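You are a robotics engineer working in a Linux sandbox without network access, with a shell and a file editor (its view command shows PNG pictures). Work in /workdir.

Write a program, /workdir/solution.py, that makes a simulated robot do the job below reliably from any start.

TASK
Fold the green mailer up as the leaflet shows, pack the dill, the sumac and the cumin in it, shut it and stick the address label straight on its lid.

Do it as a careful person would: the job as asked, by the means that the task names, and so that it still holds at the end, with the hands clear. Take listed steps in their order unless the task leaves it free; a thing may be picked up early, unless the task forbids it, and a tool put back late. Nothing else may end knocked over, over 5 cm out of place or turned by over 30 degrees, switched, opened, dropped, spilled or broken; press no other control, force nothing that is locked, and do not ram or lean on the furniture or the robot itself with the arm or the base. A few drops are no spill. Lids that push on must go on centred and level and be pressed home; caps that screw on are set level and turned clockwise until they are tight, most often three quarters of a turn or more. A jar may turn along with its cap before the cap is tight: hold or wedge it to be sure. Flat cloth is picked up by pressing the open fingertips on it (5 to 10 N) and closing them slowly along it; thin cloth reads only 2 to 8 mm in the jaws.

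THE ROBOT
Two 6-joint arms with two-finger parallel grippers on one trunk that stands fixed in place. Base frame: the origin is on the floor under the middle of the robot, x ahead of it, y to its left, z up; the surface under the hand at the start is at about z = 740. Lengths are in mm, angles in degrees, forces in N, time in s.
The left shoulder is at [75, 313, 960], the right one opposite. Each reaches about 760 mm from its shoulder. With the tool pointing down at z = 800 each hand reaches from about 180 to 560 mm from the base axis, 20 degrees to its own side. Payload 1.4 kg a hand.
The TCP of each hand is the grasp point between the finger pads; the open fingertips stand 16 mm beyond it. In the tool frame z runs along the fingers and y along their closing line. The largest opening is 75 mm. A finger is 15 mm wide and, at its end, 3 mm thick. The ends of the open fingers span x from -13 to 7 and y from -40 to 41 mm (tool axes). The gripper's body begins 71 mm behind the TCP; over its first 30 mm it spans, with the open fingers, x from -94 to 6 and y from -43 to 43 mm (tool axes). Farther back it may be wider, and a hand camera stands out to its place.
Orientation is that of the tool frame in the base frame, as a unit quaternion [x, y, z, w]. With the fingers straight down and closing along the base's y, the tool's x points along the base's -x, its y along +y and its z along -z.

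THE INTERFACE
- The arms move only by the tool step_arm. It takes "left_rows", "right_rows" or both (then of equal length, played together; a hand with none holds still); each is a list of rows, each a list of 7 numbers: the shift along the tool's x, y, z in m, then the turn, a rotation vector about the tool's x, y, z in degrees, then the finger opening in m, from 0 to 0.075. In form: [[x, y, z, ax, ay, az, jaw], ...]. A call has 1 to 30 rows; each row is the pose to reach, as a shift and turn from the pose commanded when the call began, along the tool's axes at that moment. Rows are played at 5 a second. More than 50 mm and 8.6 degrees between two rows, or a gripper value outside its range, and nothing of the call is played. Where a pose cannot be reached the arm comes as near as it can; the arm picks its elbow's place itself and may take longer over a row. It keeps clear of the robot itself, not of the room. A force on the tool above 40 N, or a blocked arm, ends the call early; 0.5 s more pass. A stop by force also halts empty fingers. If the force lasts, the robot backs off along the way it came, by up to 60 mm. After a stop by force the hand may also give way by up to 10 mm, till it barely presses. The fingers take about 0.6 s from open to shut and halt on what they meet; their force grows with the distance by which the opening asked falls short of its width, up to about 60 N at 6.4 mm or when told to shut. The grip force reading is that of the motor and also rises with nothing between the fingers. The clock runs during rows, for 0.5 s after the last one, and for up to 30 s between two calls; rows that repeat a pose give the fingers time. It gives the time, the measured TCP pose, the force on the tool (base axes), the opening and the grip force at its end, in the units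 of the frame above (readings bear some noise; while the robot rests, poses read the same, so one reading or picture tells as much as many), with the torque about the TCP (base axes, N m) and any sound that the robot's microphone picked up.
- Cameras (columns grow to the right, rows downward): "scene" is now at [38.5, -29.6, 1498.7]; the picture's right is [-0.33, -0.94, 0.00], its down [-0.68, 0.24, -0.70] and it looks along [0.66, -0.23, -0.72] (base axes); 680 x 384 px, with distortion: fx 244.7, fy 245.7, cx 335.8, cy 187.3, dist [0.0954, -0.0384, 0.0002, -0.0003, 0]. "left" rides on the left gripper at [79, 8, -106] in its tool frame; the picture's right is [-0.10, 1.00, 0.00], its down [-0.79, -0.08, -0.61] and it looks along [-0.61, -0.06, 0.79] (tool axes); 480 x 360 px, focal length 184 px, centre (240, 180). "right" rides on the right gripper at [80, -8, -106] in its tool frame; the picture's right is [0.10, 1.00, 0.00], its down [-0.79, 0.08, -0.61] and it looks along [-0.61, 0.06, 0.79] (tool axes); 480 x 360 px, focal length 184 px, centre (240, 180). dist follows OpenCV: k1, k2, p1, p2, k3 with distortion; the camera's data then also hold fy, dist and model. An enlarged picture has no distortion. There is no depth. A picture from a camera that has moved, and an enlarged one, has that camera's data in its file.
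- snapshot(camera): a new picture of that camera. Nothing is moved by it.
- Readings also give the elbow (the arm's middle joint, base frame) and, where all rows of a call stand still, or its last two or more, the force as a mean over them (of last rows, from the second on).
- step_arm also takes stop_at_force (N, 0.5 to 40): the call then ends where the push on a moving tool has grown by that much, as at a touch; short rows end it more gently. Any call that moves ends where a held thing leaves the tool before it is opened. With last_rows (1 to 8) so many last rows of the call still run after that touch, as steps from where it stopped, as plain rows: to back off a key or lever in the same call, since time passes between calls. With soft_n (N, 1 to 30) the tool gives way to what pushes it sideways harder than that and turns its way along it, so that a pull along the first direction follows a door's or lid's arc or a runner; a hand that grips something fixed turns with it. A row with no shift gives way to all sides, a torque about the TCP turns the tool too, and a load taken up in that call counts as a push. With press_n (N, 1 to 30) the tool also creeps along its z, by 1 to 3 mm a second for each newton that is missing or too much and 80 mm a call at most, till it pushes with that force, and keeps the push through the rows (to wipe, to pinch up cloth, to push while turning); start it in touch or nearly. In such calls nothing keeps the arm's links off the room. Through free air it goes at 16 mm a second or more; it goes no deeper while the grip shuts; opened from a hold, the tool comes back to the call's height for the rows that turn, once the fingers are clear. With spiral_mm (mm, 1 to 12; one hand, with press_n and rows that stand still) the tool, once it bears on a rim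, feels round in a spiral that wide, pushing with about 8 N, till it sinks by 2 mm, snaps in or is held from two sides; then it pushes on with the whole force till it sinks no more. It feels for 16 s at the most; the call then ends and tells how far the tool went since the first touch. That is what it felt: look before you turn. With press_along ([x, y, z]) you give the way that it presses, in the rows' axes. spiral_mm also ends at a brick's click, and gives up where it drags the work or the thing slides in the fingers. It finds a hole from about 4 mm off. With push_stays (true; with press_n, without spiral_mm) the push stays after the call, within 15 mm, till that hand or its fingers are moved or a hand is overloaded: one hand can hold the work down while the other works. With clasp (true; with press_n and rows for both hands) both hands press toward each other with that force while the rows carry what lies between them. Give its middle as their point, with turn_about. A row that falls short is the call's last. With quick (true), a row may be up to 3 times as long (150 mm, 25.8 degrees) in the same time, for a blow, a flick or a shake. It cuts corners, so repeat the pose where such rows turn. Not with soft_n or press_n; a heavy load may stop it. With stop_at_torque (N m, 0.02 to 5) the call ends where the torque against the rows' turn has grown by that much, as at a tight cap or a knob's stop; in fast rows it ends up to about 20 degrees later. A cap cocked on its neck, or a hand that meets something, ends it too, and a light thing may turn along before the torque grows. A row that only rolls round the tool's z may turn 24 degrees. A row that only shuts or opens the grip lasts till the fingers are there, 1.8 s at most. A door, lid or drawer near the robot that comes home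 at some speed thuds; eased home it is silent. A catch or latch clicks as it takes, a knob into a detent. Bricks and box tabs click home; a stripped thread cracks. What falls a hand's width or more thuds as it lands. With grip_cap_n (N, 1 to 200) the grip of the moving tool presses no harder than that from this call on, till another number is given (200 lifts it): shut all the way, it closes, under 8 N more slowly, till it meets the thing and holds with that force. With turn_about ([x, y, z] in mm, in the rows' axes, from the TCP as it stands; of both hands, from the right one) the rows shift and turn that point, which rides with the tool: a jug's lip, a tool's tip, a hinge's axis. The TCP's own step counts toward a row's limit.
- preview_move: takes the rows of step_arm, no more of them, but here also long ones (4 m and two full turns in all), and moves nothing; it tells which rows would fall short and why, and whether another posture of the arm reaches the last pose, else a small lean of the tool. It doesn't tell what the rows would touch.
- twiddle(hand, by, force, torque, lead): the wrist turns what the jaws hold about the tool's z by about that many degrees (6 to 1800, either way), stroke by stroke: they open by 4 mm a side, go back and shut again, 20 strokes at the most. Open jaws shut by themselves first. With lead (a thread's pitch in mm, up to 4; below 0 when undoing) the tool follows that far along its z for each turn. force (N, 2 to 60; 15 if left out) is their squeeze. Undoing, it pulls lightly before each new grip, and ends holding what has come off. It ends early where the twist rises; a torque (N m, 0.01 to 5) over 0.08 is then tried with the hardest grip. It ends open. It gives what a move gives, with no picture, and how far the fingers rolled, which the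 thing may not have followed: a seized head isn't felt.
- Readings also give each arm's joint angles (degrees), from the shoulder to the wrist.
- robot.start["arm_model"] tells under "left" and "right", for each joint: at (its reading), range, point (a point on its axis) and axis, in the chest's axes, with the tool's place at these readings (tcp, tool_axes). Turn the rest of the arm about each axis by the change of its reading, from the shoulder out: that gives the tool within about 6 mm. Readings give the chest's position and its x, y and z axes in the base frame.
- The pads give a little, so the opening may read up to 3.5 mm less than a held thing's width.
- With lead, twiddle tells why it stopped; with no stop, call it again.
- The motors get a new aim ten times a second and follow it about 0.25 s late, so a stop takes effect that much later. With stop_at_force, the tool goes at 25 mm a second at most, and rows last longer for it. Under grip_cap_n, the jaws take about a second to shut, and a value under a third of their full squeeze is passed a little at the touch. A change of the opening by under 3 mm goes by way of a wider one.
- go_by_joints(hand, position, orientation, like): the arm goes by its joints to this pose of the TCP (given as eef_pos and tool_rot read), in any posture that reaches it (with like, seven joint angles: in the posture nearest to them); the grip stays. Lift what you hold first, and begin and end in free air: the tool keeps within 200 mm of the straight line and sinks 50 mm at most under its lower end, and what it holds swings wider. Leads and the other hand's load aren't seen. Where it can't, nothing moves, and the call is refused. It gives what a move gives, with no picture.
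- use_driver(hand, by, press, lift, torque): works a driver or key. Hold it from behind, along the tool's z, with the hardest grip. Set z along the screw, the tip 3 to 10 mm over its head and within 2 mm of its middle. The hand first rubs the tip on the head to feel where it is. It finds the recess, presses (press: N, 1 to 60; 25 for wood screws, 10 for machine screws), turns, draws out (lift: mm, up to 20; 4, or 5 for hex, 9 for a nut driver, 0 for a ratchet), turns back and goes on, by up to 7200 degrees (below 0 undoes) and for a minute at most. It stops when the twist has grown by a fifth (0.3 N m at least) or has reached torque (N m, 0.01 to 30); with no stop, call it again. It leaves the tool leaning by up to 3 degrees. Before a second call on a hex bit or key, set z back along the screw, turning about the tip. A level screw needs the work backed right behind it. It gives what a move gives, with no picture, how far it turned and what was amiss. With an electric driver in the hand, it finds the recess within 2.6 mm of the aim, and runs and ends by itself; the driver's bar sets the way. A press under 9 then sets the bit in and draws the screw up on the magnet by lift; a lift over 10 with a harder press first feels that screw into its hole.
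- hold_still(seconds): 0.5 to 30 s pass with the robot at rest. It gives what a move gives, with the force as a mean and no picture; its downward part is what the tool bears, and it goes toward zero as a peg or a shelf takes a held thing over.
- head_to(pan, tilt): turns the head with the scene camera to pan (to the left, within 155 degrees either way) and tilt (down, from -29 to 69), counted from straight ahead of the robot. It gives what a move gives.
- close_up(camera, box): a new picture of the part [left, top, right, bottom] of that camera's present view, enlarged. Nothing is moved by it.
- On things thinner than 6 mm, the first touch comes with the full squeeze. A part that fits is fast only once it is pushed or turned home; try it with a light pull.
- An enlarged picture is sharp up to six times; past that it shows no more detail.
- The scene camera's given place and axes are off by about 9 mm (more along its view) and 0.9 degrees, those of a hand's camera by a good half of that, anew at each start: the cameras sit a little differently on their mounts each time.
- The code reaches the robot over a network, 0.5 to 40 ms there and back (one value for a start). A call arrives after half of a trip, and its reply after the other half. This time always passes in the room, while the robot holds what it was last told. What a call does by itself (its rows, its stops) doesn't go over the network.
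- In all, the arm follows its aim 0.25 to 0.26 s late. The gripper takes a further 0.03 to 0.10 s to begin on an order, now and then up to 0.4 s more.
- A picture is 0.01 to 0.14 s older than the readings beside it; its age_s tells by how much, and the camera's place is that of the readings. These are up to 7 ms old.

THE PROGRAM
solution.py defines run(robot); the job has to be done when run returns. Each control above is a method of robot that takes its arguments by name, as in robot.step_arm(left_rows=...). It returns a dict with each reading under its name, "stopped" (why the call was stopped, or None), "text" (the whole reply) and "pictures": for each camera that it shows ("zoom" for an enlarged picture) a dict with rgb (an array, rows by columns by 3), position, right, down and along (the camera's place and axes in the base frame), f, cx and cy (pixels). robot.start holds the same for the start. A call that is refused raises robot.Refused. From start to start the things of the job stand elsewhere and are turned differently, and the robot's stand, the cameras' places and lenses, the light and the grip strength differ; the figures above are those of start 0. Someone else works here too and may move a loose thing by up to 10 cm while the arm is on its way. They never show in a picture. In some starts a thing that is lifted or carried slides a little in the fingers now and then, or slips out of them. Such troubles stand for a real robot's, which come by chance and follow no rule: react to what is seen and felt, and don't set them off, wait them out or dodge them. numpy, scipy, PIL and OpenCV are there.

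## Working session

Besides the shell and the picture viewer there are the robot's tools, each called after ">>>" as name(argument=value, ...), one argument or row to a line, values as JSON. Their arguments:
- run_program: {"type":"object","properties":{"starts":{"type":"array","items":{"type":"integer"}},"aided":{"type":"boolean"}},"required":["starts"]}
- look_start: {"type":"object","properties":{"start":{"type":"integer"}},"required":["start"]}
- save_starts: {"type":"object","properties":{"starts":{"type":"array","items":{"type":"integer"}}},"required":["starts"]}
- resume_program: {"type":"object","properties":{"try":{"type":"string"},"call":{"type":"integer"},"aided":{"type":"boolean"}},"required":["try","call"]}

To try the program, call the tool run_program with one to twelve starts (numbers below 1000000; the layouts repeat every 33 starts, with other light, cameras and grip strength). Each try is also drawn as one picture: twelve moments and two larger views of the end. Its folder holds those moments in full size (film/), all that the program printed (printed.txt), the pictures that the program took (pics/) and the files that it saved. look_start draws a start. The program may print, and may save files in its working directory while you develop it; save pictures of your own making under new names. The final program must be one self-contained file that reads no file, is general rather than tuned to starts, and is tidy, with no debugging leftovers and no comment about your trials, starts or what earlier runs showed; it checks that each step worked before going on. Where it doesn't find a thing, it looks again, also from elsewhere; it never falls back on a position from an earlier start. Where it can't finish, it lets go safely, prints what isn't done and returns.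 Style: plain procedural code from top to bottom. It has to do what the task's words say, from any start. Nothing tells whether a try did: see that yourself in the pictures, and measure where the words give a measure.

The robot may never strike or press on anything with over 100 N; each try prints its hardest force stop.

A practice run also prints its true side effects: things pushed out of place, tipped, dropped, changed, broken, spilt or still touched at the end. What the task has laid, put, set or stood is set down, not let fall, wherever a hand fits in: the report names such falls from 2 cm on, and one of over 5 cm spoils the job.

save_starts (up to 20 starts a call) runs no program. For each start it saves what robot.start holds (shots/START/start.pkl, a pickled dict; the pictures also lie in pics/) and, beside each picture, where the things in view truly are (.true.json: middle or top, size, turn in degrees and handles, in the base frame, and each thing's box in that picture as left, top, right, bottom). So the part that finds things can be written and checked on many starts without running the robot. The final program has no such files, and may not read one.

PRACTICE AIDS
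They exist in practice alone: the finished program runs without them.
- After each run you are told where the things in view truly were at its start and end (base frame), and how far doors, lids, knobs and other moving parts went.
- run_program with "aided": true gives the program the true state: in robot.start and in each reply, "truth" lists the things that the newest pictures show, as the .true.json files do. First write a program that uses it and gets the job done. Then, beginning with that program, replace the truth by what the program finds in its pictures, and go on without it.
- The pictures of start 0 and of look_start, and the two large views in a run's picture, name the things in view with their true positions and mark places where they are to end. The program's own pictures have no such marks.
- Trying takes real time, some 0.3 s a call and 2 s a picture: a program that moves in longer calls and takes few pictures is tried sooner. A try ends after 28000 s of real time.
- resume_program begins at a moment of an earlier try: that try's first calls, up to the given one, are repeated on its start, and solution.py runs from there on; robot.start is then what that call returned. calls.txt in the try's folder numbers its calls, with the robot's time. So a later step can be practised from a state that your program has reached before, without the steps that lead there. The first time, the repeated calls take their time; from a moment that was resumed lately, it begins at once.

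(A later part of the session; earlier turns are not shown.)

```bash
cd /workdir; cat src/p6_pack.py src/p8_run.py
```

```text
# ---------------------------------------------------------------- packing

def tin_aim(P, heading, lean, jaw, lift=0, tilt=(0, 0, 0)):
    """The left hand on a tin that stands on the point P. It leans toward the heading, and tilts the tin with it."""
    R = turn(0, 0, heading) @ turn(*tilt)
    slant = np.linalg.norm(tilt)
    middle = P + (21 * sin(slant) + 11 * cos(slant) + lift) * UP
    return middle + R @ [(20 - lean) / 6, 0, (lean - 20) / 12 - 6], R @ grip_axes(0, lean), jaw, np.zeros(3)


def to_shoulder(P):
    """How far and at what heading the left shoulder lies from the point P."""
    way = (S["model"][LEFT]["point"][0] - P)[:2]
    return np.linalg.norm(way), np.degrees(np.arctan2(way[1], way[0]))


def tin_approach(name):
    """The most upright way to take a tin: the heading toward which the hand leans, and its lean. None if it is too far."""
    P, others = S["tins"][name], [Q for key, Q in S["tins"].items() if key != name]
    if in_mailer(P):
        return S["box"][2] + 180, 20
    for lean in range(20, 51, 5):
        for heading in to_shoulder(P)[1] + np.array([-30, -15, 0, 15]):
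            aim = tin_aim(P, heading, lean, 64)
            camera, q = aim[0] + aim[1] @ [88, 0, -134], reach(LEFT, aim)
            if q is not None and q[2] > 40 and all(np.linalg.norm(camera - Q) > 62 for Q in others):
                return heading, lean
    return None


def nearer(P):
    """A point from P toward the left shoulder, at which the hand is free to turn."""
    far, heading = to_shoulder(P)
    return P + max(far - 530, 0) * np.array([cos(heading), sin(heading), 0])


def fetch(name):
    """Draws a tin that stands too far off toward the robot, with the shut fingertips on its top."""
    far, heading = to_shoulder(S["tins"][name])
    toward = np.array([cos(heading), sin(heading), 0])
    top, R = S["tins"][name] + (TIN + 3) * UP - 6 * toward, turn(0, 0, heading) @ grip_axes(-90, 62)

    def aim(way, gap=0, push=0):
        return top + way * toward + gap * UP, R, 0, push * (0.3 * toward * (way > 0) - UP)

    way = max(far - 625, 30)
    swing(LEFT, aim(20, 90))
    move(step=20, left=[aim(0, 16)])
    trim(LEFT)
    move(step=4, left=[aim(0), aim(0, 0, 8)])
    rq("fetch", LEFT); peek(to_box(top), 80)
    move(step=8, left=[aim(5, 0, 8), aim(way / 2, 0, 8)])
    rq("fetch", LEFT); peek(to_box(top), 80)
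    move(step=8, left=[aim(way, 0, 8), aim(way), aim(way, 30)])
    swing(LEFT, parked(LEFT))
    S["tins"][name] = find_tin(name, S["tins"][name] + way * toward)


def over_mailer(x, y, lift, lean, jaw=0):
    return tin_aim(to_world([x, y, CARD]), S["box"][2] + 180, lean, jaw, lift, (-8, min(0, 26 - lean), 0))


def holds_tin():
    move(left=[changed(LEFT, jaw=0)] * 2)
    return 18 < opening(LEFT) < 48


def take_tin(name):
    """Grips a tin where the hand's camera shows it. Gives the tin's foot, and the hand's heading and lean."""
    for _ in range(4):
        if tin_approach(name) is None:
            fetch(name)
    P, way = S["tins"][name], tin_approach(name)
    if way is None:
        raise Trouble(f"the {name} is out of reach")
    if in_mailer(P):
        jaw, path = 58, [over_mailer(-170, -45, 90, 20, 58), over_mailer(to_box(P)[0], -20, 75, 20, 58), tin_aim(P, *way, 58, 55)]
    else:
        jaw, path = 66, [tin_aim(nearer(P), *way, 66, 90), tin_aim(P, *way, 66, 60), tin_aim(P, *way, 66, 32)]
    travel(left=path)
    trim(LEFT)
    seen, share = see_tin(hand_view(LEFT)[0], name, P, 40)
    note_tin(name, seen, share)
    if share > 0.3 and np.linalg.norm(seen - P) < 18:
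        P = seen
    elif not in_mailer(P):
        raise Trouble(f"the {name} is not where it was seen")
    move(step=12, left=[tin_aim(P, *way, jaw, 30), tin_aim(P, *way, jaw)])
    move(left=[tin_aim(P, *way, jaw) for jaw in (50, 42, 34)])
    if not holds_tin():
        raise Trouble(f"the hand missed the {name}")
    rq("tin", LEFT)
    return P, *way


def pack_tin(name, slot):
    """Sets a tin down at that X in the mailer. If the way there is barred, it goes back where it stood."""
    P, heading, lean = take_tin(name)
    grip = S["aim"][LEFT]
    way_in = [raised(grip, 38), tin_aim(nearer(P), heading, lean, 0, 38)]
    way_in += [over_mailer(x, y, lift, lean) for x, y, lift in ((-200, -45, 44), (-150, -45, 70), (slot, -20, 70))]
    try:
        S["carrying"] = True
        move(step=30, left=([raised(grip, 30)] if in_mailer(P) else way_in) + [over_mailer(slot, 3, 35 if in_mailer(P) else 56, lean)])
        trim(LEFT)
        move(step=14, left=[over_mailer(slot, 3, 8, lean)])
        move(step=3, left=[over_mailer(slot, 3, 0, lean)])
    except Trouble:
        S["carrying"] = False
        if holds_tin():
            move(step=25, left=[raised(S["aim"][LEFT], 60), raised(grip, 90), raised(grip, 10), grip])
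        raise
    S["carrying"] = False
    rq("set", LEFT)
    move(left=[over_mailer(slot, 3, 0, lean, jaw) for jaw in (38, 45, 52, 52)])
    move(step=30, left=[over_mailer(x, y, lift, lean, 52) for x, y, lift in ((slot, -2, 60), (slot, -20, 72), (-170, -45, 90))])
    locate()
    S["tins"][name] = find_tin(name, to_world([slot, 3, CARD]))
    S["packed"].add(name)


def in_slot(name, slot):
    return name in S["packed"] and (np.abs(to_box(S["tins"][name])[:2] - [slot, 3]) < [10, 19]).all()


def pack():
    """Packs the tins in a row, from right to left. One that has to be drawn nearer first comes last."""
    S["tins"] = {name: find_tin(name, P) for name, P in S["tins"].items()}
    S.setdefault("order", sorted(TINS, key=lambda name: tin_approach(name) is None))
    for name, slot in zip(S["order"], (48, 0, -48)):
        if not in_slot(name, slot):
            pack_tin(name, slot)
        if not in_slot(name, slot):
            raise Trouble(f"the {name} is not in its place in the mailer")


# ---------------------------------------------------------------- shutting

def lid_aim(hand, x, h, ahead, lean, jaw, push=(0, 0, 0)):
    """A hand from the side with its fingers flat to the lid, h above the lid's crease and ahead of its plane."""
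    R = panel(S["fold"], "lid")[1] @ turn(-90, 0, 0)
    P = on(S["fold"], "lid", [SIDE[hand] * x, 99 + h, CARD / 2 + ahead])
    return pose(P, R @ own_axes(hand, 0, lean), jaw, push)


def beside(hand):
    return pose([SIDE[hand] * 180, -20, 115], own_axes(hand, -15, 35, -5), 40)


def tuck_aim(angle, push=0, gap=0, x=-15):
    fold, Q = dict(S["fold"], tuck=angle), own_axes(RIGHT, 0, 24, np.interp(angle, [0, 40, 80, 126], [-10, 4, 0, -12]))
    flex = np.interp(angle, [0, 12, 55, 85], [0, 8, 7, 0])
    return touching(on(fold, "tuck", [x, 226, -gap]) - [0, flex, 0], panel(fold, "tuck")[1][:, 2], Q, push)


def bend(hand, aim_at, reached, peak, push, braced):
    """Pushes a flap round its crease bit by bit, as hard as it takes, and gives the angle that it got to.

    A braced other hand pushes back as hard.
    """
    holder, angles, steer, stuck = other(hand), np.arange(0, peak + 30, 2), np.zeros(3), 0
    held = S["aim"][holder]
    p0, R0 = held[:2]
    path = np.array([aim_at(angle)[0] for angle in angles])
    for _ in range(20):
        p, R = where(holder)
        goal = min(reached + np.interp(reached, [20, 60], [14, 22]), peak + 6)
        aim = aim_at(goal)
        load = aim_at(reached - np.interp(reached, [20, 60], [8, -6]), push * np.interp(reached, [35, 75], [1, 0.45]))[3] + steer
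        paths = {hand: [(p + R @ R0.T @ (aim[0] - p0), *aim[1:3], load)] * 2}
        if braced:
            paths[holder] = [(*held[:3], held[3] - load * [1, 1, 0])]
        move(step=8, **paths)
        p, R = where(holder)
        errors = path - p0 - R0 @ R.T @ (where(hand)[0] - p)
        k = np.linalg.norm(errors, axis=1).argmin()
        reached, stuck = angles[k], stuck + 1 if angles[k] < reached + 3 and push > 7 else 0
        rq("bend %d %.1f %s" % (reached, push, fmt(steer, 1)), *HANDS); peek((0, 30, 110), 130)
        if reached >= peak - 2 or stuck > 3:
            break
        push = np.clip(push + 0.1 * (goal - reached - 3), 0, 12)
        steer = np.clip(0.8 * steer + 0.15 * errors[k], -3, 3) * braced
    return reached


def fold_tuck():
    """The left hand holds the lid by its edge while the right bends the tuck flap over."""
    approach(left=[lid_aim(LEFT, 170, 70, 0, 60, 40), lid_aim(LEFT, 145, 56, 0, 66, 40)])
    move(step=20, left=[lid_aim(LEFT, 64, 32, 0, 68, 40)])
    trim(LEFT)
    move(left=[lid_aim(LEFT, 64, 32, 0, 68, jaw) for jaw in (20, 8, 0, 0)])
    need_card(LEFT)
    locate()
    rest, start = dict(S["fold"]), max(S["fold"]["tuck"] - 4, 0)
    S["fold"].update(back=90, lid=10)
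    held = lid_aim(LEFT, 64, 32, 0, 68, 0, -4 * UP)
    move(step=45, left=[held], right=[tuck_aim(start, gap=18, x=150)])
    move(step=25, right=[tuck_aim(start, gap=18), tuck_aim(start, gap=12)])
    trim(RIGHT)
    rq("lid held", *HANDS); peek((0, 30, 120), 130)
    peak = bend(RIGHT, tuck_aim, start, 126, 6, True)
    wait(2)
    peek((0, 30, 120), 130)
    low = 0.55 * peak - 9
    move(step=15, right=[tuck_aim(a) for a in np.linspace(peak, low, 4)] + [tuck_aim(low, gap=15)], left=[held])
    S["fold"] = rest
    move(step=30, right=[changed(RIGHT, d) for d in ([60, -10, 40], [170, -40, 0])], left=[held, lid_aim(LEFT, 64, 32, 0, 68, 0)])
    move(step=30, left=[changed(LEFT, jaw=40), changed(LEFT, [-85, 0, 25], jaw=40), beside(LEFT)])
    locate({"tuck": low + 10})
    rq("let", *HANDS); peek((0, 30, 100), 130)
    need("tuck", 60)


def wing_aim(hand, angle, push=0, gap=0):
    """The front finger on the outside of a wing that stands at angle, the rear finger behind the lid."""
    x = 81.7 + 32 * cos(angle) + (1.4 + gap) * sin(angle) + np.interp(angle, [0, 60, 120, 150], [0, 3.5, 3.5, 0])
    front = 32 * sin(angle) - (1.4 + gap) * cos(angle) + np.interp(angle, [0, 15, 50, 80, 100], [-3, 7, 7, 0, 0])
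    jaw = front + np.interp(angle, [100, 125], [9, 1.4]) if angle > 100 else 41
    load = push * np.array([-SIDE[hand] * sin(angle), -max(cos(angle), 0), 0])
    return lid_aim(hand, x, np.interp(angle, [60, 130], [46, 38]), front - jaw / 2, np.interp(angle, [0, 60, 130], [52, 58, 69]), jaw, load)


def fold_wing(hand):
    """The other hand holds the front wall while this one bends its side's wing in and pinches it flat to the lid."""
    holder, name, peak = other(hand), f"{hand} wing", 148
    start = max(S["fold"][name] - 5, 0)
    hold_front(holder, 91, 25, 33)
    slide(holder, berth(400, 140, 305 if hand == RIGHT else 150), 10)
    behind = wing_aim(hand, start, gap=14)
    out = to_world([SIDE[hand] * 45, 0, 12]) - to_world([0, 0, 0])
    travel(**{hand: [lid_aim(hand, 185, 70, 50, 48, 41), (behind[0] + out, *behind[1:]), behind]})
    trim(hand)
    rq("behind", *HANDS)
    bend(hand, lambda angle, push=0: wing_aim(hand, angle, push), start, 72, 3, False)
    for part in np.split(np.linspace(76, peak, 9), 3):
        move(step=8, **{hand: [wing_aim(hand, a, np.interp(a, [100, 140], [1.5, 1])) for a in part]})
        rq("wing", *HANDS); peek((SIDE[hand] * 60, 40, 100), 90)
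    wait(3)
    peek((SIDE[hand] * 60, 40, 100), 90)
    move(step=20, **{hand: [wing_aim(hand, a) for a in (120, 95, 75)]})
    move(step=30, **{hand: [changed(hand, [SIDE[hand] * 55, 0, 30]), beside(hand)]})
    let_go(holder)
    locate({name: 86})
    rq("let", *HANDS); peek((0, 50, 100), 130)
    need(name, 70)


def right_wing():
    fold_wing(RIGHT)


def left_wing():
    fold_wing(LEFT)


def ridge_aim(angle, load=1, gap=0):
    """The flat of the right fingers on the lid's top edge, with the lid at that angle from upright."""
    P = on({"back": 90, "lid": angle}, "lid", [10, 188, CARD / 2]) + [-25, -3, 2 + gap]
    down = np.interp(angle, [12, 20, 30, 40, 50, 65], [10, 9, 7, 5, 3.5, 2.5])
    return fingertip(P, own_axes(RIGHT, -90, 58, 0), load * np.array([0, -np.interp(angle, [10, 25], [1.5, 0]), -down]))


def lid_angle():
    return S["fold"]["lid"] + S["fold"]["back"] - 90


def lower_lid():
    """Bends the lid down by its top edge, so that it stays half shut."""
    start, peak = lid_angle(), 78
    approach(right=[raised(beside(RIGHT), 60), ridge_aim(start, 0, 55)])
    move(step=15, right=[ridge_aim(start, 0, 14)])
    trim(RIGHT)
    move(step=4, right=[ridge_aim(start, 0), ridge_aim(start, 0.5), ridge_aim(start)])
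    rq("ready", RIGHT); peek((0, 20, 90), 130)
    move(step=6, right=[ridge_aim(a) for a in np.linspace(start, peak, 14)])
    wait(3)
    rq("lid", RIGHT); peek((0, 0, 80), 120)
    move(step=12, right=[ridge_aim(a, 0) for a in (peak, 60, 40)] + [ridge_aim(40, 0, 15)])
    travel(right=[changed(RIGHT, [120, -30, 10])])
    locate({"lid": 44, "tuck": S["fold"]["tuck"]})
    rq("let", RIGHT); peek((0, 0, 80), 120)
    need("lid", 35)


def backstop(push=0, gap=0, lift=0, x=0):
    """The edges of the open left fingers against the back wall."""
    return pose([x, 53 + gap, 30 + lift], own_axes(LEFT, -90, 28, 0), 60, [0, -push, 0])


def steer_aim(lid, tuck, gap=0, x=5):
    """The right hand's front finger on the tuck flap, pushing as hard as that springs back; its rear finger is over the lid."""
    fold, jaw = {"back": 90, "lid": lid, "tuck": tuck}, 44
    P = on(fold, "tuck", [x, 188 + np.interp(lid, [52, 70], [33, 27]), -gap])
    normal, Q = panel(fold, "tuck")[1][:, 2], own_axes(RIGHT, 0, 50, -25)
    push = 0.075 * (tuck - S["fold"]["tuck"]) * normal + np.interp(lid, [52, 70], [0, 2.5]) * panel(fold, "lid")[1][:, 2]
    tip, R = touching(P, normal, Q)[:2]
    return tip + (jaw / 2 + 3) * frame(S["box"])[1] @ [0, cos(25), sin(25)], R, jaw, frame(S["box"])[1] @ push


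def home_aim(lid, lean, jaw, push, gap=0):
    """The rear right finger on the middle of the lid, with the front finger opened away from the tuck flap."""
    P = on({"back": 90, "lid": lid}, "lid", [5, 146, 0]) + (gap - 0.4 * push) * UP
    return fingertip(P - (jaw / 2 + 1) * np.array([0, cos(lean), sin(lean)]), own_axes(RIGHT, 0, 50, -lean), -push * UP, jaw=jaw)


def shut():
    """With the left hand behind the mailer, the right pushes the tuck flap in behind the front wall and the lid home."""
    lid, tuck = lid_angle(), S["fold"]["tuck"]
    if lid > 85:
        return
    approach(left=[backstop(0, -40, 80, -190), backstop(0, 18, 30, -150), backstop(0, 14, 12)], right=[steer_aim(lid, tuck, 22, 60), steer_aim(lid, tuck, 12)])
    move(step=8, left=[backstop(0, 2)])
    trim(LEFT)
    trim(RIGHT)
    rq("ready", *HANDS); peek((0, 0, 70), 110)
    more, half, away = {hand: np.zeros(3) for hand in HANDS}, np.clip(51, lid + 2, lid + 9), frame(S["box"])[1][:, 1]
    way = [(half, t) for t in np.linspace(tuck + 10, 116, 5)] + [(max(a, half), t) for a, t in ((52, 118), (58, 118), (64, 118), (71, 116))]
    for lid_goal, tuck_goal in way:
        aims = {RIGHT: steer_aim(lid_goal, tuck_goal)}
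        aims[LEFT] = backstop(max(0, aims[RIGHT][3] @ away - 0.7))
        move(step=5, **{hand: [(*aim[:3], aim[3] + more[hand])] * 2 for hand, aim in aims.items()})
        rq("steer %s" % fmt(more[RIGHT], 1), *HANDS); peek((0, 0, 70), 110)
        for hand, aim in aims.items():
            more[hand] = np.clip(more[hand] + 0.17 * (aim[0] - where(hand)[0]), -3, 3)
    move(step=2.5, left=[backstop(0, 1)], right=[home_aim(*way) for way in ((68, 17, 52, 4), (73, 9, 60, 6))])
    rq("open", *HANDS); peek((0, 0, 70), 110)
    move(step=4, left=[backstop(0, 3)], right=[home_aim(84, 3, 60, 9)])
    rq("down", *HANDS); peek((0, 0, 70), 110)
    move(step=25, left=[backstop(0, 14, 12), backstop(0, 18, 30, -150), backstop(0, -40, 80, -190)])
    move(step=4, right=[home_aim(91, 0, 60, 12)])
    wait(5)
    rq("home", RIGHT); peek((0, 0, 70), 110)
    move(step=20, right=[home_aim(91, 0, 60, 0), home_aim(91, 0, 60, 0, 40), beside(RIGHT)])
    wait(2)
    locate({"lid": 91, "tuck": 88})
    rq("free", RIGHT); peek((0, 0, 60), 110); log(true_angles())
    need("lid", 85)


# ---------------------------------------------------------------- the job

# Each step, how often it may be tried, the creases that it bends, and what it is called.
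STEPS = [(survey, 2, (), "finding the things"),
         (calibrate_arms, 3, (), "calibrating the arms"),
         (raise_lid, 4, (), "raising the back wall"),
         (move_back, 3, (), "moving the mailer off the table's edge"),
         (raise_front, 3, (), "raising the front wall"),
         (crease_front, 3, (), "creasing the front wall"),
         (crease_back, 3, (), "creasing the back wall"),
         (left_ears, 3, ("left front ear", "left back ear"), "folding the left ears in"),
         (right_ears, 3, ("right front ear", "right back ear"), "folding the right ears in"),
         (left_side, 3, ("left outer", "left top", "left inner"), "rolling the left side in"),
         (right_side, 3, ("right outer", "right top", "right inner"), "rolling the right side in"),
         (pack, 8, (), "packing the tins"),
         (fold_tuck, 4, ("tuck",), "bending the tuck flap"),
         (right_wing, 3, ("right wing",), "bending the right wing"),
         (left_wing, 3, ("left wing",), "bending the left wing"),
         (lower_lid, 3, ("tuck",), "lowering the lid"),
         (shut, 4, ("tuck",), "shutting the lid"),
         (put_label_on, 4, (), "putting the label on"),
         (press_label, 2, (), "pressing the label down")]


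def clear_hands(keep_label):
    """Lets go, draws each hand back along its fingers and parks it."""
    S["carrying"] = False
    for hand in HANDS:
        S["q"][hand] = joints(hand)
        jaw = 0 if keep_label and hand == RIGHT else min(opening(hand) + 22, 75)
        if not is_parked(hand):
            tip, R = where(hand)
            home = unit((parked(hand)[0] - tip) * [1, 1, 0])
            ways = (tip, tip, tip - 45 * R[:, 2] + 25 * UP, tip - 55 * R[:, 2] + 70 * home + 85 * UP)
            move(step=20, slack=150, grip_cap_n=200, **{hand: [(P, R, jaw, np.zeros(3)) for P in ways[:2 if tip[2] > TABLE + 200 else 4]]})
            swing(hand, parked(hand, jaw))
        settle(hand)


def attempt(step, tries, creases):
    """Does a step. Where that fails, it clears the hands, looks how the mailer stands and tries again."""
    for k in range(tries):
        try:
            if k:
                clear_hands(S["label"] == "hand")
            if k and step is not survey:
                locate({name: S["fold"][name] for name in ("base", *creases)})
            step()
            return True
        except (Trouble, S["robot"].Refused, ValueError, cv2.error) as trouble:
            note_trouble(step, trouble)
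            print(f"Trouble in {step.__name__}: {trouble}.")
    return False


def run(robot):
    wake_up(robot)
    for k, (step, tries, creases, _) in enumerate(STEPS):
        if not attempt(step, tries, creases):
            for _ in range(2):
                try:
                    clear_hands(False)
                except (Trouble, robot.Refused) as trouble:
                    print(f"Trouble in letting go: {trouble}.")
            print("Not done: " + ", ".join(words for *_, words in STEPS[k:]) + ".")
            return
        mark(step.__name__)
    print("The mailer is folded, packed, shut and labelled.")
```

```bash
cd /workdir; cat src/p3_box.py
```

```text
# ---------------------------------------------------------------- the mailer's panels

# The right half of the flat blank. For each panel: the panel that it hangs on, the x or y of its crease,
# the angles that the crease can take, and the panel's corners.
MIDDLE_PANELS = {
    "base": (None, 46.5, (0, 56), [(93, -46.5), (93, 46.5)]),
    "front": ("base", -46.5, (-10, 96), [(0, -87.5), (5.5, -89), (9.5, -93), (11, -98.5), (89.5, -98.5), (89.5, -46.5)]),
    "back": ("base", 46.5, (-6, 110), [(89.5, 46.5), (89.5, 99)]),
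    "lid": ("back", 99, (-15, 94), [(81.7, 99), (81.7, 188)]),
    "tuck": ("lid", 188, (-10, 120), [(77, 188), (77, 213), (75.3, 221.5), (70.7, 228.3), (64, 232.8), (56, 234.5)])}
SIDE_PANELS = {
    "front ear": ("front", 89.5, (-20, 130), [(89.5, -96.5), (106, -96), (131, -81), (131, -52.5), (127.5, -49), (89.5, -49)]),
    "back ear": ("back", 89.5, (-20, 130), [(89.5, 49), (127.5, 49), (131, 52.5), (131, 81.5), (106, 96.5), (89.5, 96.7)]),
    "outer": ("base", 93, (0, 92), [(93, -47.7), (145.7, -47.7), (145.7, 47.7), (93, 47.7)]),
    "top": ("outer", 145.7, (0, 92), [(145.7, -43.5), (152.8, -43.2), (152.8, 43.2), (145.7, 43.5)]),
    "inner": ("top", 152.8, (0, 110), [(152.8, -43.2), (202.5, -40.5), (202.5, 40.5), (152.8, 43.2)]),
    "wing": ("lid", 81.7, (-45, 120), [(81.7, 101), (94, 104.5), (100, 108), (112, 119), (125, 139), (125, 166), (81.7, 181)])}


def all_panels():
    panels = {}
    for name, (parent, y, span, half) in MIDDLE_PANELS.items():
        axis = (-1, 0, 0) if name in ("base", "front") else (1, 0, 0)
        corners = half + [(-x, y) for x, y in half[::-1] if x]
        panels[name] = dict(parent=parent, hinge=(0, y), axis=axis, span=span, corners=corners)
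    for hand, side in SIDE.items():
        for name, (parent, x, span, corners) in SIDE_PANELS.items():
            panels[f"{hand} {name}"] = dict(parent=parent if parent in panels else f"{hand} {parent}", hinge=(side * x, 0),
                                            axis=(0, -side, 0), span=span, corners=[(side * x, y) for x, y in corners[::side]])
    for name, p in panels.items():
        p.update(hinge=np.r_[p["hinge"], CARD / 2], axis=np.array(p["axis"], float), corners=np.insert(p["corners"], 2, 0.0, 1),
                 line=[name] + (panels[p["parent"]]["line"] if p["parent"] else []))
    return panels


PANELS = all_panels()
NAMES = list(PANELS)


def panel(fold, name):
    """Shift and turn that take a panel from the flat blank to where these crease angles put it.

    The base's angle is by how much the whole mailer is tipped back.
    """
    p, R = np.zeros(3), np.eye(3)
    for part in PANELS[name]["line"][::-1]:
        if fold.get(part, 0):
            Q, o = turn(*PANELS[part]["axis"] * fold[part]), PANELS[part]["hinge"]
            p, R = p + R @ (o - Q @ o), R @ Q
    return p, R


def on(fold, name, P):
    p, R = panel(fold, name)
    return p + np.asarray(P, float) @ R.T


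def panel_map():
    """The flat blank at 4 pixels a mm from (-210, -110) on, with each panel's number plus one."""
    image = np.zeros((1400, 1680), np.uint8)
    for k, name in enumerate(NAMES):
        cv2.fillPoly(image, [np.round((PANELS[name]["corners"][:, :2] + [210, 110]) * 4).astype(np.int32)], k + 1)
    return image


PANEL_MAP = panel_map()


def panel_at(P):
    """The number of the panel at these points of the flat blank, or -1."""
    index = np.clip((P[..., :2] + [210, 110]) * 4 + 0.5, 0, [1679, 1399]).astype(int)
    return PANEL_MAP[index[..., 1], index[..., 0]].astype(int) - 1


def panel_edges():
    """Points along all panels' edges in the flat blank, their outward normals and their panels' numbers."""
    rows = []
    for k, name in enumerate(NAMES):
        corners = PANELS[name]["corners"]
        for a, b in zip(corners, np.roll(corners, -1, 0)):
            count = round(np.linalg.norm(b - a) / 7)
            rows += [(a + (b - a) * (i + 0.5) / count, cross(unit(b - a), UP), k) for i in range(count)]
    return [np.array(column) for column in zip(*rows)]


EDGE, OUTWARD, OWNER = panel_edges()
IS_CUT = panel_at(EDGE + 0.7 * OUTWARD) < 0
HANGS_ON = np.array([[part in PANELS[name]["line"] for name in NAMES] for part in NAMES])


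# ---------------------------------------------------------------- finding the mailer in any state

def card_look(cam):
    """For each pixel: how green it is, how like table or cut card it is, its green less its red, and its brightness."""
    rgb = cv2.GaussianBlur(cam["rgb"].astype(np.float32), (0, 0), 0.7)
    table, card, warm, bright = S["colours"]
    green = (greenness(rgb) - table) / (card - table) > 0.62
    brown = (warmth(rgb) > 0.62 * warm) & (rgb[..., 0] > 0.38 * bright) & ~green
    brown = cv2.dilate(brown.astype(np.uint8), np.ones((5, 5))) & ~green
    return np.dstack([green, brown, rgb[..., 1] - rgb[..., 0], np.log(rgb[..., 1] + 8)]).astype(np.float32)


def panel_poses(place, fold):
    """The shifts and turns of all panels in the base frame."""
    poses = {None: frame(place)}
    for name, part in PANELS.items():
        (p, R), Q = poses[part["parent"]], turn(*part["axis"] * fold.get(name, 0))
        poses[name] = p + R @ (part["hinge"] - Q @ part["hinge"]), R @ Q
    return [np.array(column) for column in zip(*(poses[name] for name in NAMES))]


def visible_edges(cam, place, fold):
    """The edge points that should show in a picture.

    Gives their panels, their places and pixels, the edge's normals in the picture, and whether the edge should
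    show by its colour (against the table, or as a cut) or only by the shade behind it.
    """
    shifts, turns = panel_poses(place, fold)
    eye = np.einsum("kji,kj->ki", turns, cam["position"] - shifts)
    flat = EDGE + OUTWARD * 0.8 * ~IS_CUT[:, None] + UP * CARD * (eye[OWNER, 2:] > CARD / 2)
    P = shifts[OWNER] + np.einsum("nij,nj->ni", turns[OWNER], flat)
    out, along = (np.einsum("nij,nj->ni", turns[OWNER], v) for v in (OUTWARD, np.cross(UP, OUTWARD)))
    ray = P - cam["position"]
    view = ray / np.linalg.norm(ray, axis=1)[:, None]
    side = np.cross(view, along)
    across = np.linalg.norm(side, axis=1)
    side *= (np.sign((side * out).sum(1)) / (across + 1e-9))[:, None]
    rays = np.einsum("kji,snj->ksni", turns, ray + np.array([-0.4, -2.5, 3.0])[:, None, None] * side, optimize=True)
    far = (CARD / 2 - eye[:, 2, None, None]) / (rays[..., 2] + 1e-9)
    hit = panel_at(eye[:, None, None] + far[..., None] * rays) == np.arange(len(NAMES))[:, None, None]
    hidden = (hit[:, 0] & (far[:, 0] < 0.998) & (np.arange(len(NAMES))[:, None] != OWNER)).any(0)
    coloured = ~hit[:, 2].any(0) | IS_CUT & ((out * view).sum(1) < -0.55)
    shaded = IS_CUT & ((out * view).sum(1) > -0.1) & ~(hit[:, 2] & (far[:, 2] < 1.02)).any(0)
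    uv = project(cam, P)
    normal = project(cam, P + side) - uv
    keep = ~hidden & hit[:, 1].any(0) & (coloured | shaded) & (across > 0.35)
    keep &= (uv > 5).all(1) & (uv < np.array(cam["rgb"].shape[1::-1]) - 5).all(1)
    return OWNER[keep], P[keep], uv[keep], (normal / np.linalg.norm(normal, axis=1)[:, None])[keep], coloured[keep]


def find_edges(look, uv, normal, coloured, reach):
    """How far outward of each pixel the card's edge lies, within reach, and a vote for each point.

    The vote is 1 where an edge was found, -1 where there plainly is none, and 0 where something hides it.
    """
    s = np.arange(-reach - 3, reach + 3.1, 0.5)
    green, brown, tint, light = np.moveaxis(sample(look, uv[:, None] + s[None, :, None] * normal[:, None]), 2, 0)
    by_colour = (tint[:, 4:-8] - tint[:, 8:-4]) * (green[:, 1:-11] > 0.5) * (brown[:, 11:-1] > 0.5)
    by_shade = 30 * (light[:, 4:-8] - light[:, 8:-4]) * (green[:, 1:-11] > 0.5) * (green[:, 11:-1] > 0.5)
    step = np.where(coloured[:, None], by_colour, by_shade)
    peak = (step > 6) & (step >= cv2.dilate(step, np.ones((1, 7))))
    offset = s[6:-6][np.where(peak, np.abs(s[6:-6]), 99).argmin(1)]
    near = np.abs(s) <= 5
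    plain = coloured & ((green[:, near].mean(1) > 0.9) | (brown[:, near].mean(1) > 0.9))
    return offset, np.where(peak.any(1), 1, -1 * plain)


def votes_for(cam, look, place, fold, reach=2):
    owner, _, uv, normal, coloured = visible_edges(cam, place, fold)
    return owner, find_edges(look, uv, normal, coloured, reach)[1] if len(owner) else owner


def fit_mailer(cam, look, place, fold, reaches):
    """Moves the mailer's place and crease angles a little, so that its edges lie on those in the picture."""
    spread = np.array([30, 30, 15] + [S["play"][name] for name in NAMES], float)
    spread[3] = spread[3] if fold["base"] > 7 else 0.01
    x = guess = np.r_[place, [fold.get(name, 0) for name in NAMES]]
    for reach in reaches:
        place, fold = x[:3], dict(zip(NAMES, x[3:]))
        owner, P, uv, normal, coloured = visible_edges(cam, place, fold)
        if len(owner) < 10:
            break
        offset, vote = find_edges(look, uv, normal, coloured, reach)
        shifts, turns = panel_poses(place, fold)
        ways = [np.tile(e, (len(P), 1)) for e in np.eye(3)[:2]] + [np.cross(UP, P - frame(place)[0]) / 57.3]
        ways += [np.cross(R @ part["axis"], P - p - R @ part["hinge"]) / 57.3 * HANGS_ON[k, owner, None]
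                 for k, (part, p, R) in enumerate(zip(PANELS.values(), shifts, turns))]
        J = ((project(cam, P + np.array(ways)) - uv) * normal).sum(2).T
        change = np.zeros(len(x))
        for scale in max(0.8, reach / 4) * np.array([3, 2, 1, 1]):
            weight = (vote > 0) / (scale ** 2 + (offset - J @ change) ** 2) ** 2 * scale ** 2 / 4
            change = np.linalg.solve(J.T * weight @ J + np.diag(spread ** -2.0), J.T @ (weight * offset) + (guess - x) / spread ** 2)
        x = x + change
        x[3:5] = np.clip(x[3:5], [0, -10], [60, 96])
    return x[:3], dict(zip(NAMES, x[3:]))


def match_mailer(cam, look, place, fold):
    """The place at which the mailer's shadow shape covers the most green and the least table in the picture."""
    scale = 5 * cam["f"] / np.linalg.norm(to_world([0, 0, 0], place) - cam["position"])
    evidence = cv2.resize(look[..., 0] - look[..., 1], None, fx=1 / scale, fy=1 / scale, interpolation=cv2.INTER_AREA)
    evidence, best = cv2.copyMakeBorder(evidence, *[60] * 4, cv2.BORDER_CONSTANT), (-np.inf,)
    for yaw in place[2] + np.arange(-30, 31, 5):
        middle, shape = project(cam, to_world([0, 0, 0], place)), np.zeros((121, 121), np.float32)
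        for part, p, R in zip(PANELS.values(), *panel_poses([*place[:2], yaw], fold)):
            corners = (project(cam, p + part["corners"] @ R.T) - middle) / scale + 60
            cv2.fillPoly(shape, [np.round(corners * 16).astype(np.int32)], 1, shift=4)
        shape = cv2.erode(shape, np.ones((2, 2)))
        _, score, _, pixel = cv2.minMaxLoc(cv2.matchTemplate(evidence, shape, cv2.TM_CCORR))
        best = max(best, (score, yaw, pixel))
    goal = np.array(best[2]) * scale
    return np.r_[least_squares(lambda x: project(cam, [*x, TABLE]) - goal, place[:2], x_scale=100).x, best[1]]


def bent(fold, name, angle):
    """The fold with one crease at another angle. Tipping the base leaves the back wall as it stands."""
    more = {"back": fold["back"] + angle - fold["base"]} if name == "base" else {}
    return {**fold, **more, name: angle}


def track_mailer(cam, look, place, fold):
    """Fits the mailer, and tries other angles for each crease whose panels the picture contradicts."""
    place, fold = fit_mailer(cam, look, place, fold, (16, 8, 4, 3))
    for k, name in 2 * list(enumerate(NAMES)):
        owner, vote = votes_for(cam, look, place, fold)
        own = vote[~HANGS_ON[NAMES.index("back"), owner] if name == "base" else HANGS_ON[k, owner]]
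        if S["play"][name] < 2 or (own < 0).sum() < max(3, 0.2 * (own != 0).sum()):
            continue
        angles = np.arange(*PANELS[name]["span"], 2 if name in ("base", "back", "lid") else 4)
        scores = [votes_for(cam, look, place, bent(fold, name, a), 4)[1].sum() - abs(a - fold[name]) / 50 for a in angles]
        rough = place, bent(fold, name, angles[np.argmax(scores)])
        fits = [(place, fold), fit_mailer(cam, look, *rough, (10, 5, 3)), rough]
        place, fold = fits[np.argmax([votes_for(cam, look, *fit)[1].sum() - odds for fit, odds in zip(fits, (0, 2, 8))])]
    vote = votes_for(cam, look, place, fold)[1]
    return vote.sum(), (vote < 0).sum(), place, fold


def see_mailer(cam, place, fold):
    """The mailer's place and fold in a picture, near those guesses or wherever else it fits better."""
    look = card_look(cam)
    best = track_mailer(cam, look, place, fold)
    elsewhere = match_mailer(cam, look, best[2], best[3])
    if (np.abs(elsewhere - best[2]) > [7, 7, 5]).any() or best[1] > 0.15 * best[0]:
        best = max(best, track_mailer(cam, look, match_mailer(cam, look, place, fold), fold), key=lambda fit: fit[0])
    return best


def zoom_on_mailer(fold):
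    corners = np.vstack([p + part["corners"] @ R.T for part, p, R in zip(PANELS.values(), *panel_poses(S["box"], fold))])
    middle, cam = (corners.min(0) + corners.max(0)) / 2, shifted(S["wide"], S["head"])
    extent = np.abs(project(cam, corners) - project(cam, middle)).max(0) * [0.6, 1]
    return scene_zoom(middle, max(115, 1.1 * extent.max() * np.linalg.norm(middle - cam["position"]) / cam["f"] + 20))


def locate(expected=None):
    """Finds the mailer from the head, with the angles of its three long creases.

    For creases that have just been bent, it tries both the expected angles and those they had before.
    """
    expected, last = expected or {}, S["box"]
    free = ["front", "back", "lid", *expected]
    S["play"] = {name: 6 if name in free else 0.3 if name == "base" else 1.2 for name in NAMES}
    for _ in range(4):
        guess = {**S["fold"], **expected}
        zoom = zoom_on_mailer(guess)
        fit = see_mailer(zoom, S["box"], guess)
        if guess != S["fold"]:
            unbent = see_mailer(zoom, S["box"], S["fold"])
            fit = unbent if unbent[0] > fit[0] + 5 else fit
        score, against, place, fold = fit
        note_look(score, against, place, fold, free)
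        if score > max(35, 2 * against):
            moved, S["box"] = np.linalg.norm(place[:2] - S["box"][:2]), place
            if moved < 35:
                S["fold"].update({name: fold[name] for name in free})
                return
        else:
            cam = scene_view()
            S["box"] = match_mailer(cam, card_look(cam), S["box"], guess)
    S["box"] = last
    raise Trouble("the mailer was not found")


def need(name, angle):
    if S["fold"][name] < angle:
        raise Trouble(f"the {name} crease stands at only {S['fold'][name]:.0f} degrees")


def approach(**paths):
    """Travels toward the mailer, and makes sure that it still lies where it was seen."""
    travel(**paths)
    place, fold = S["box"], dict(S["fold"])
    locate()
    if (np.abs(S["box"] - place) > [9, 9, 5]).any():
        raise Trouble("the mailer has moved")
    S["box"], S["fold"] = place, fold
```

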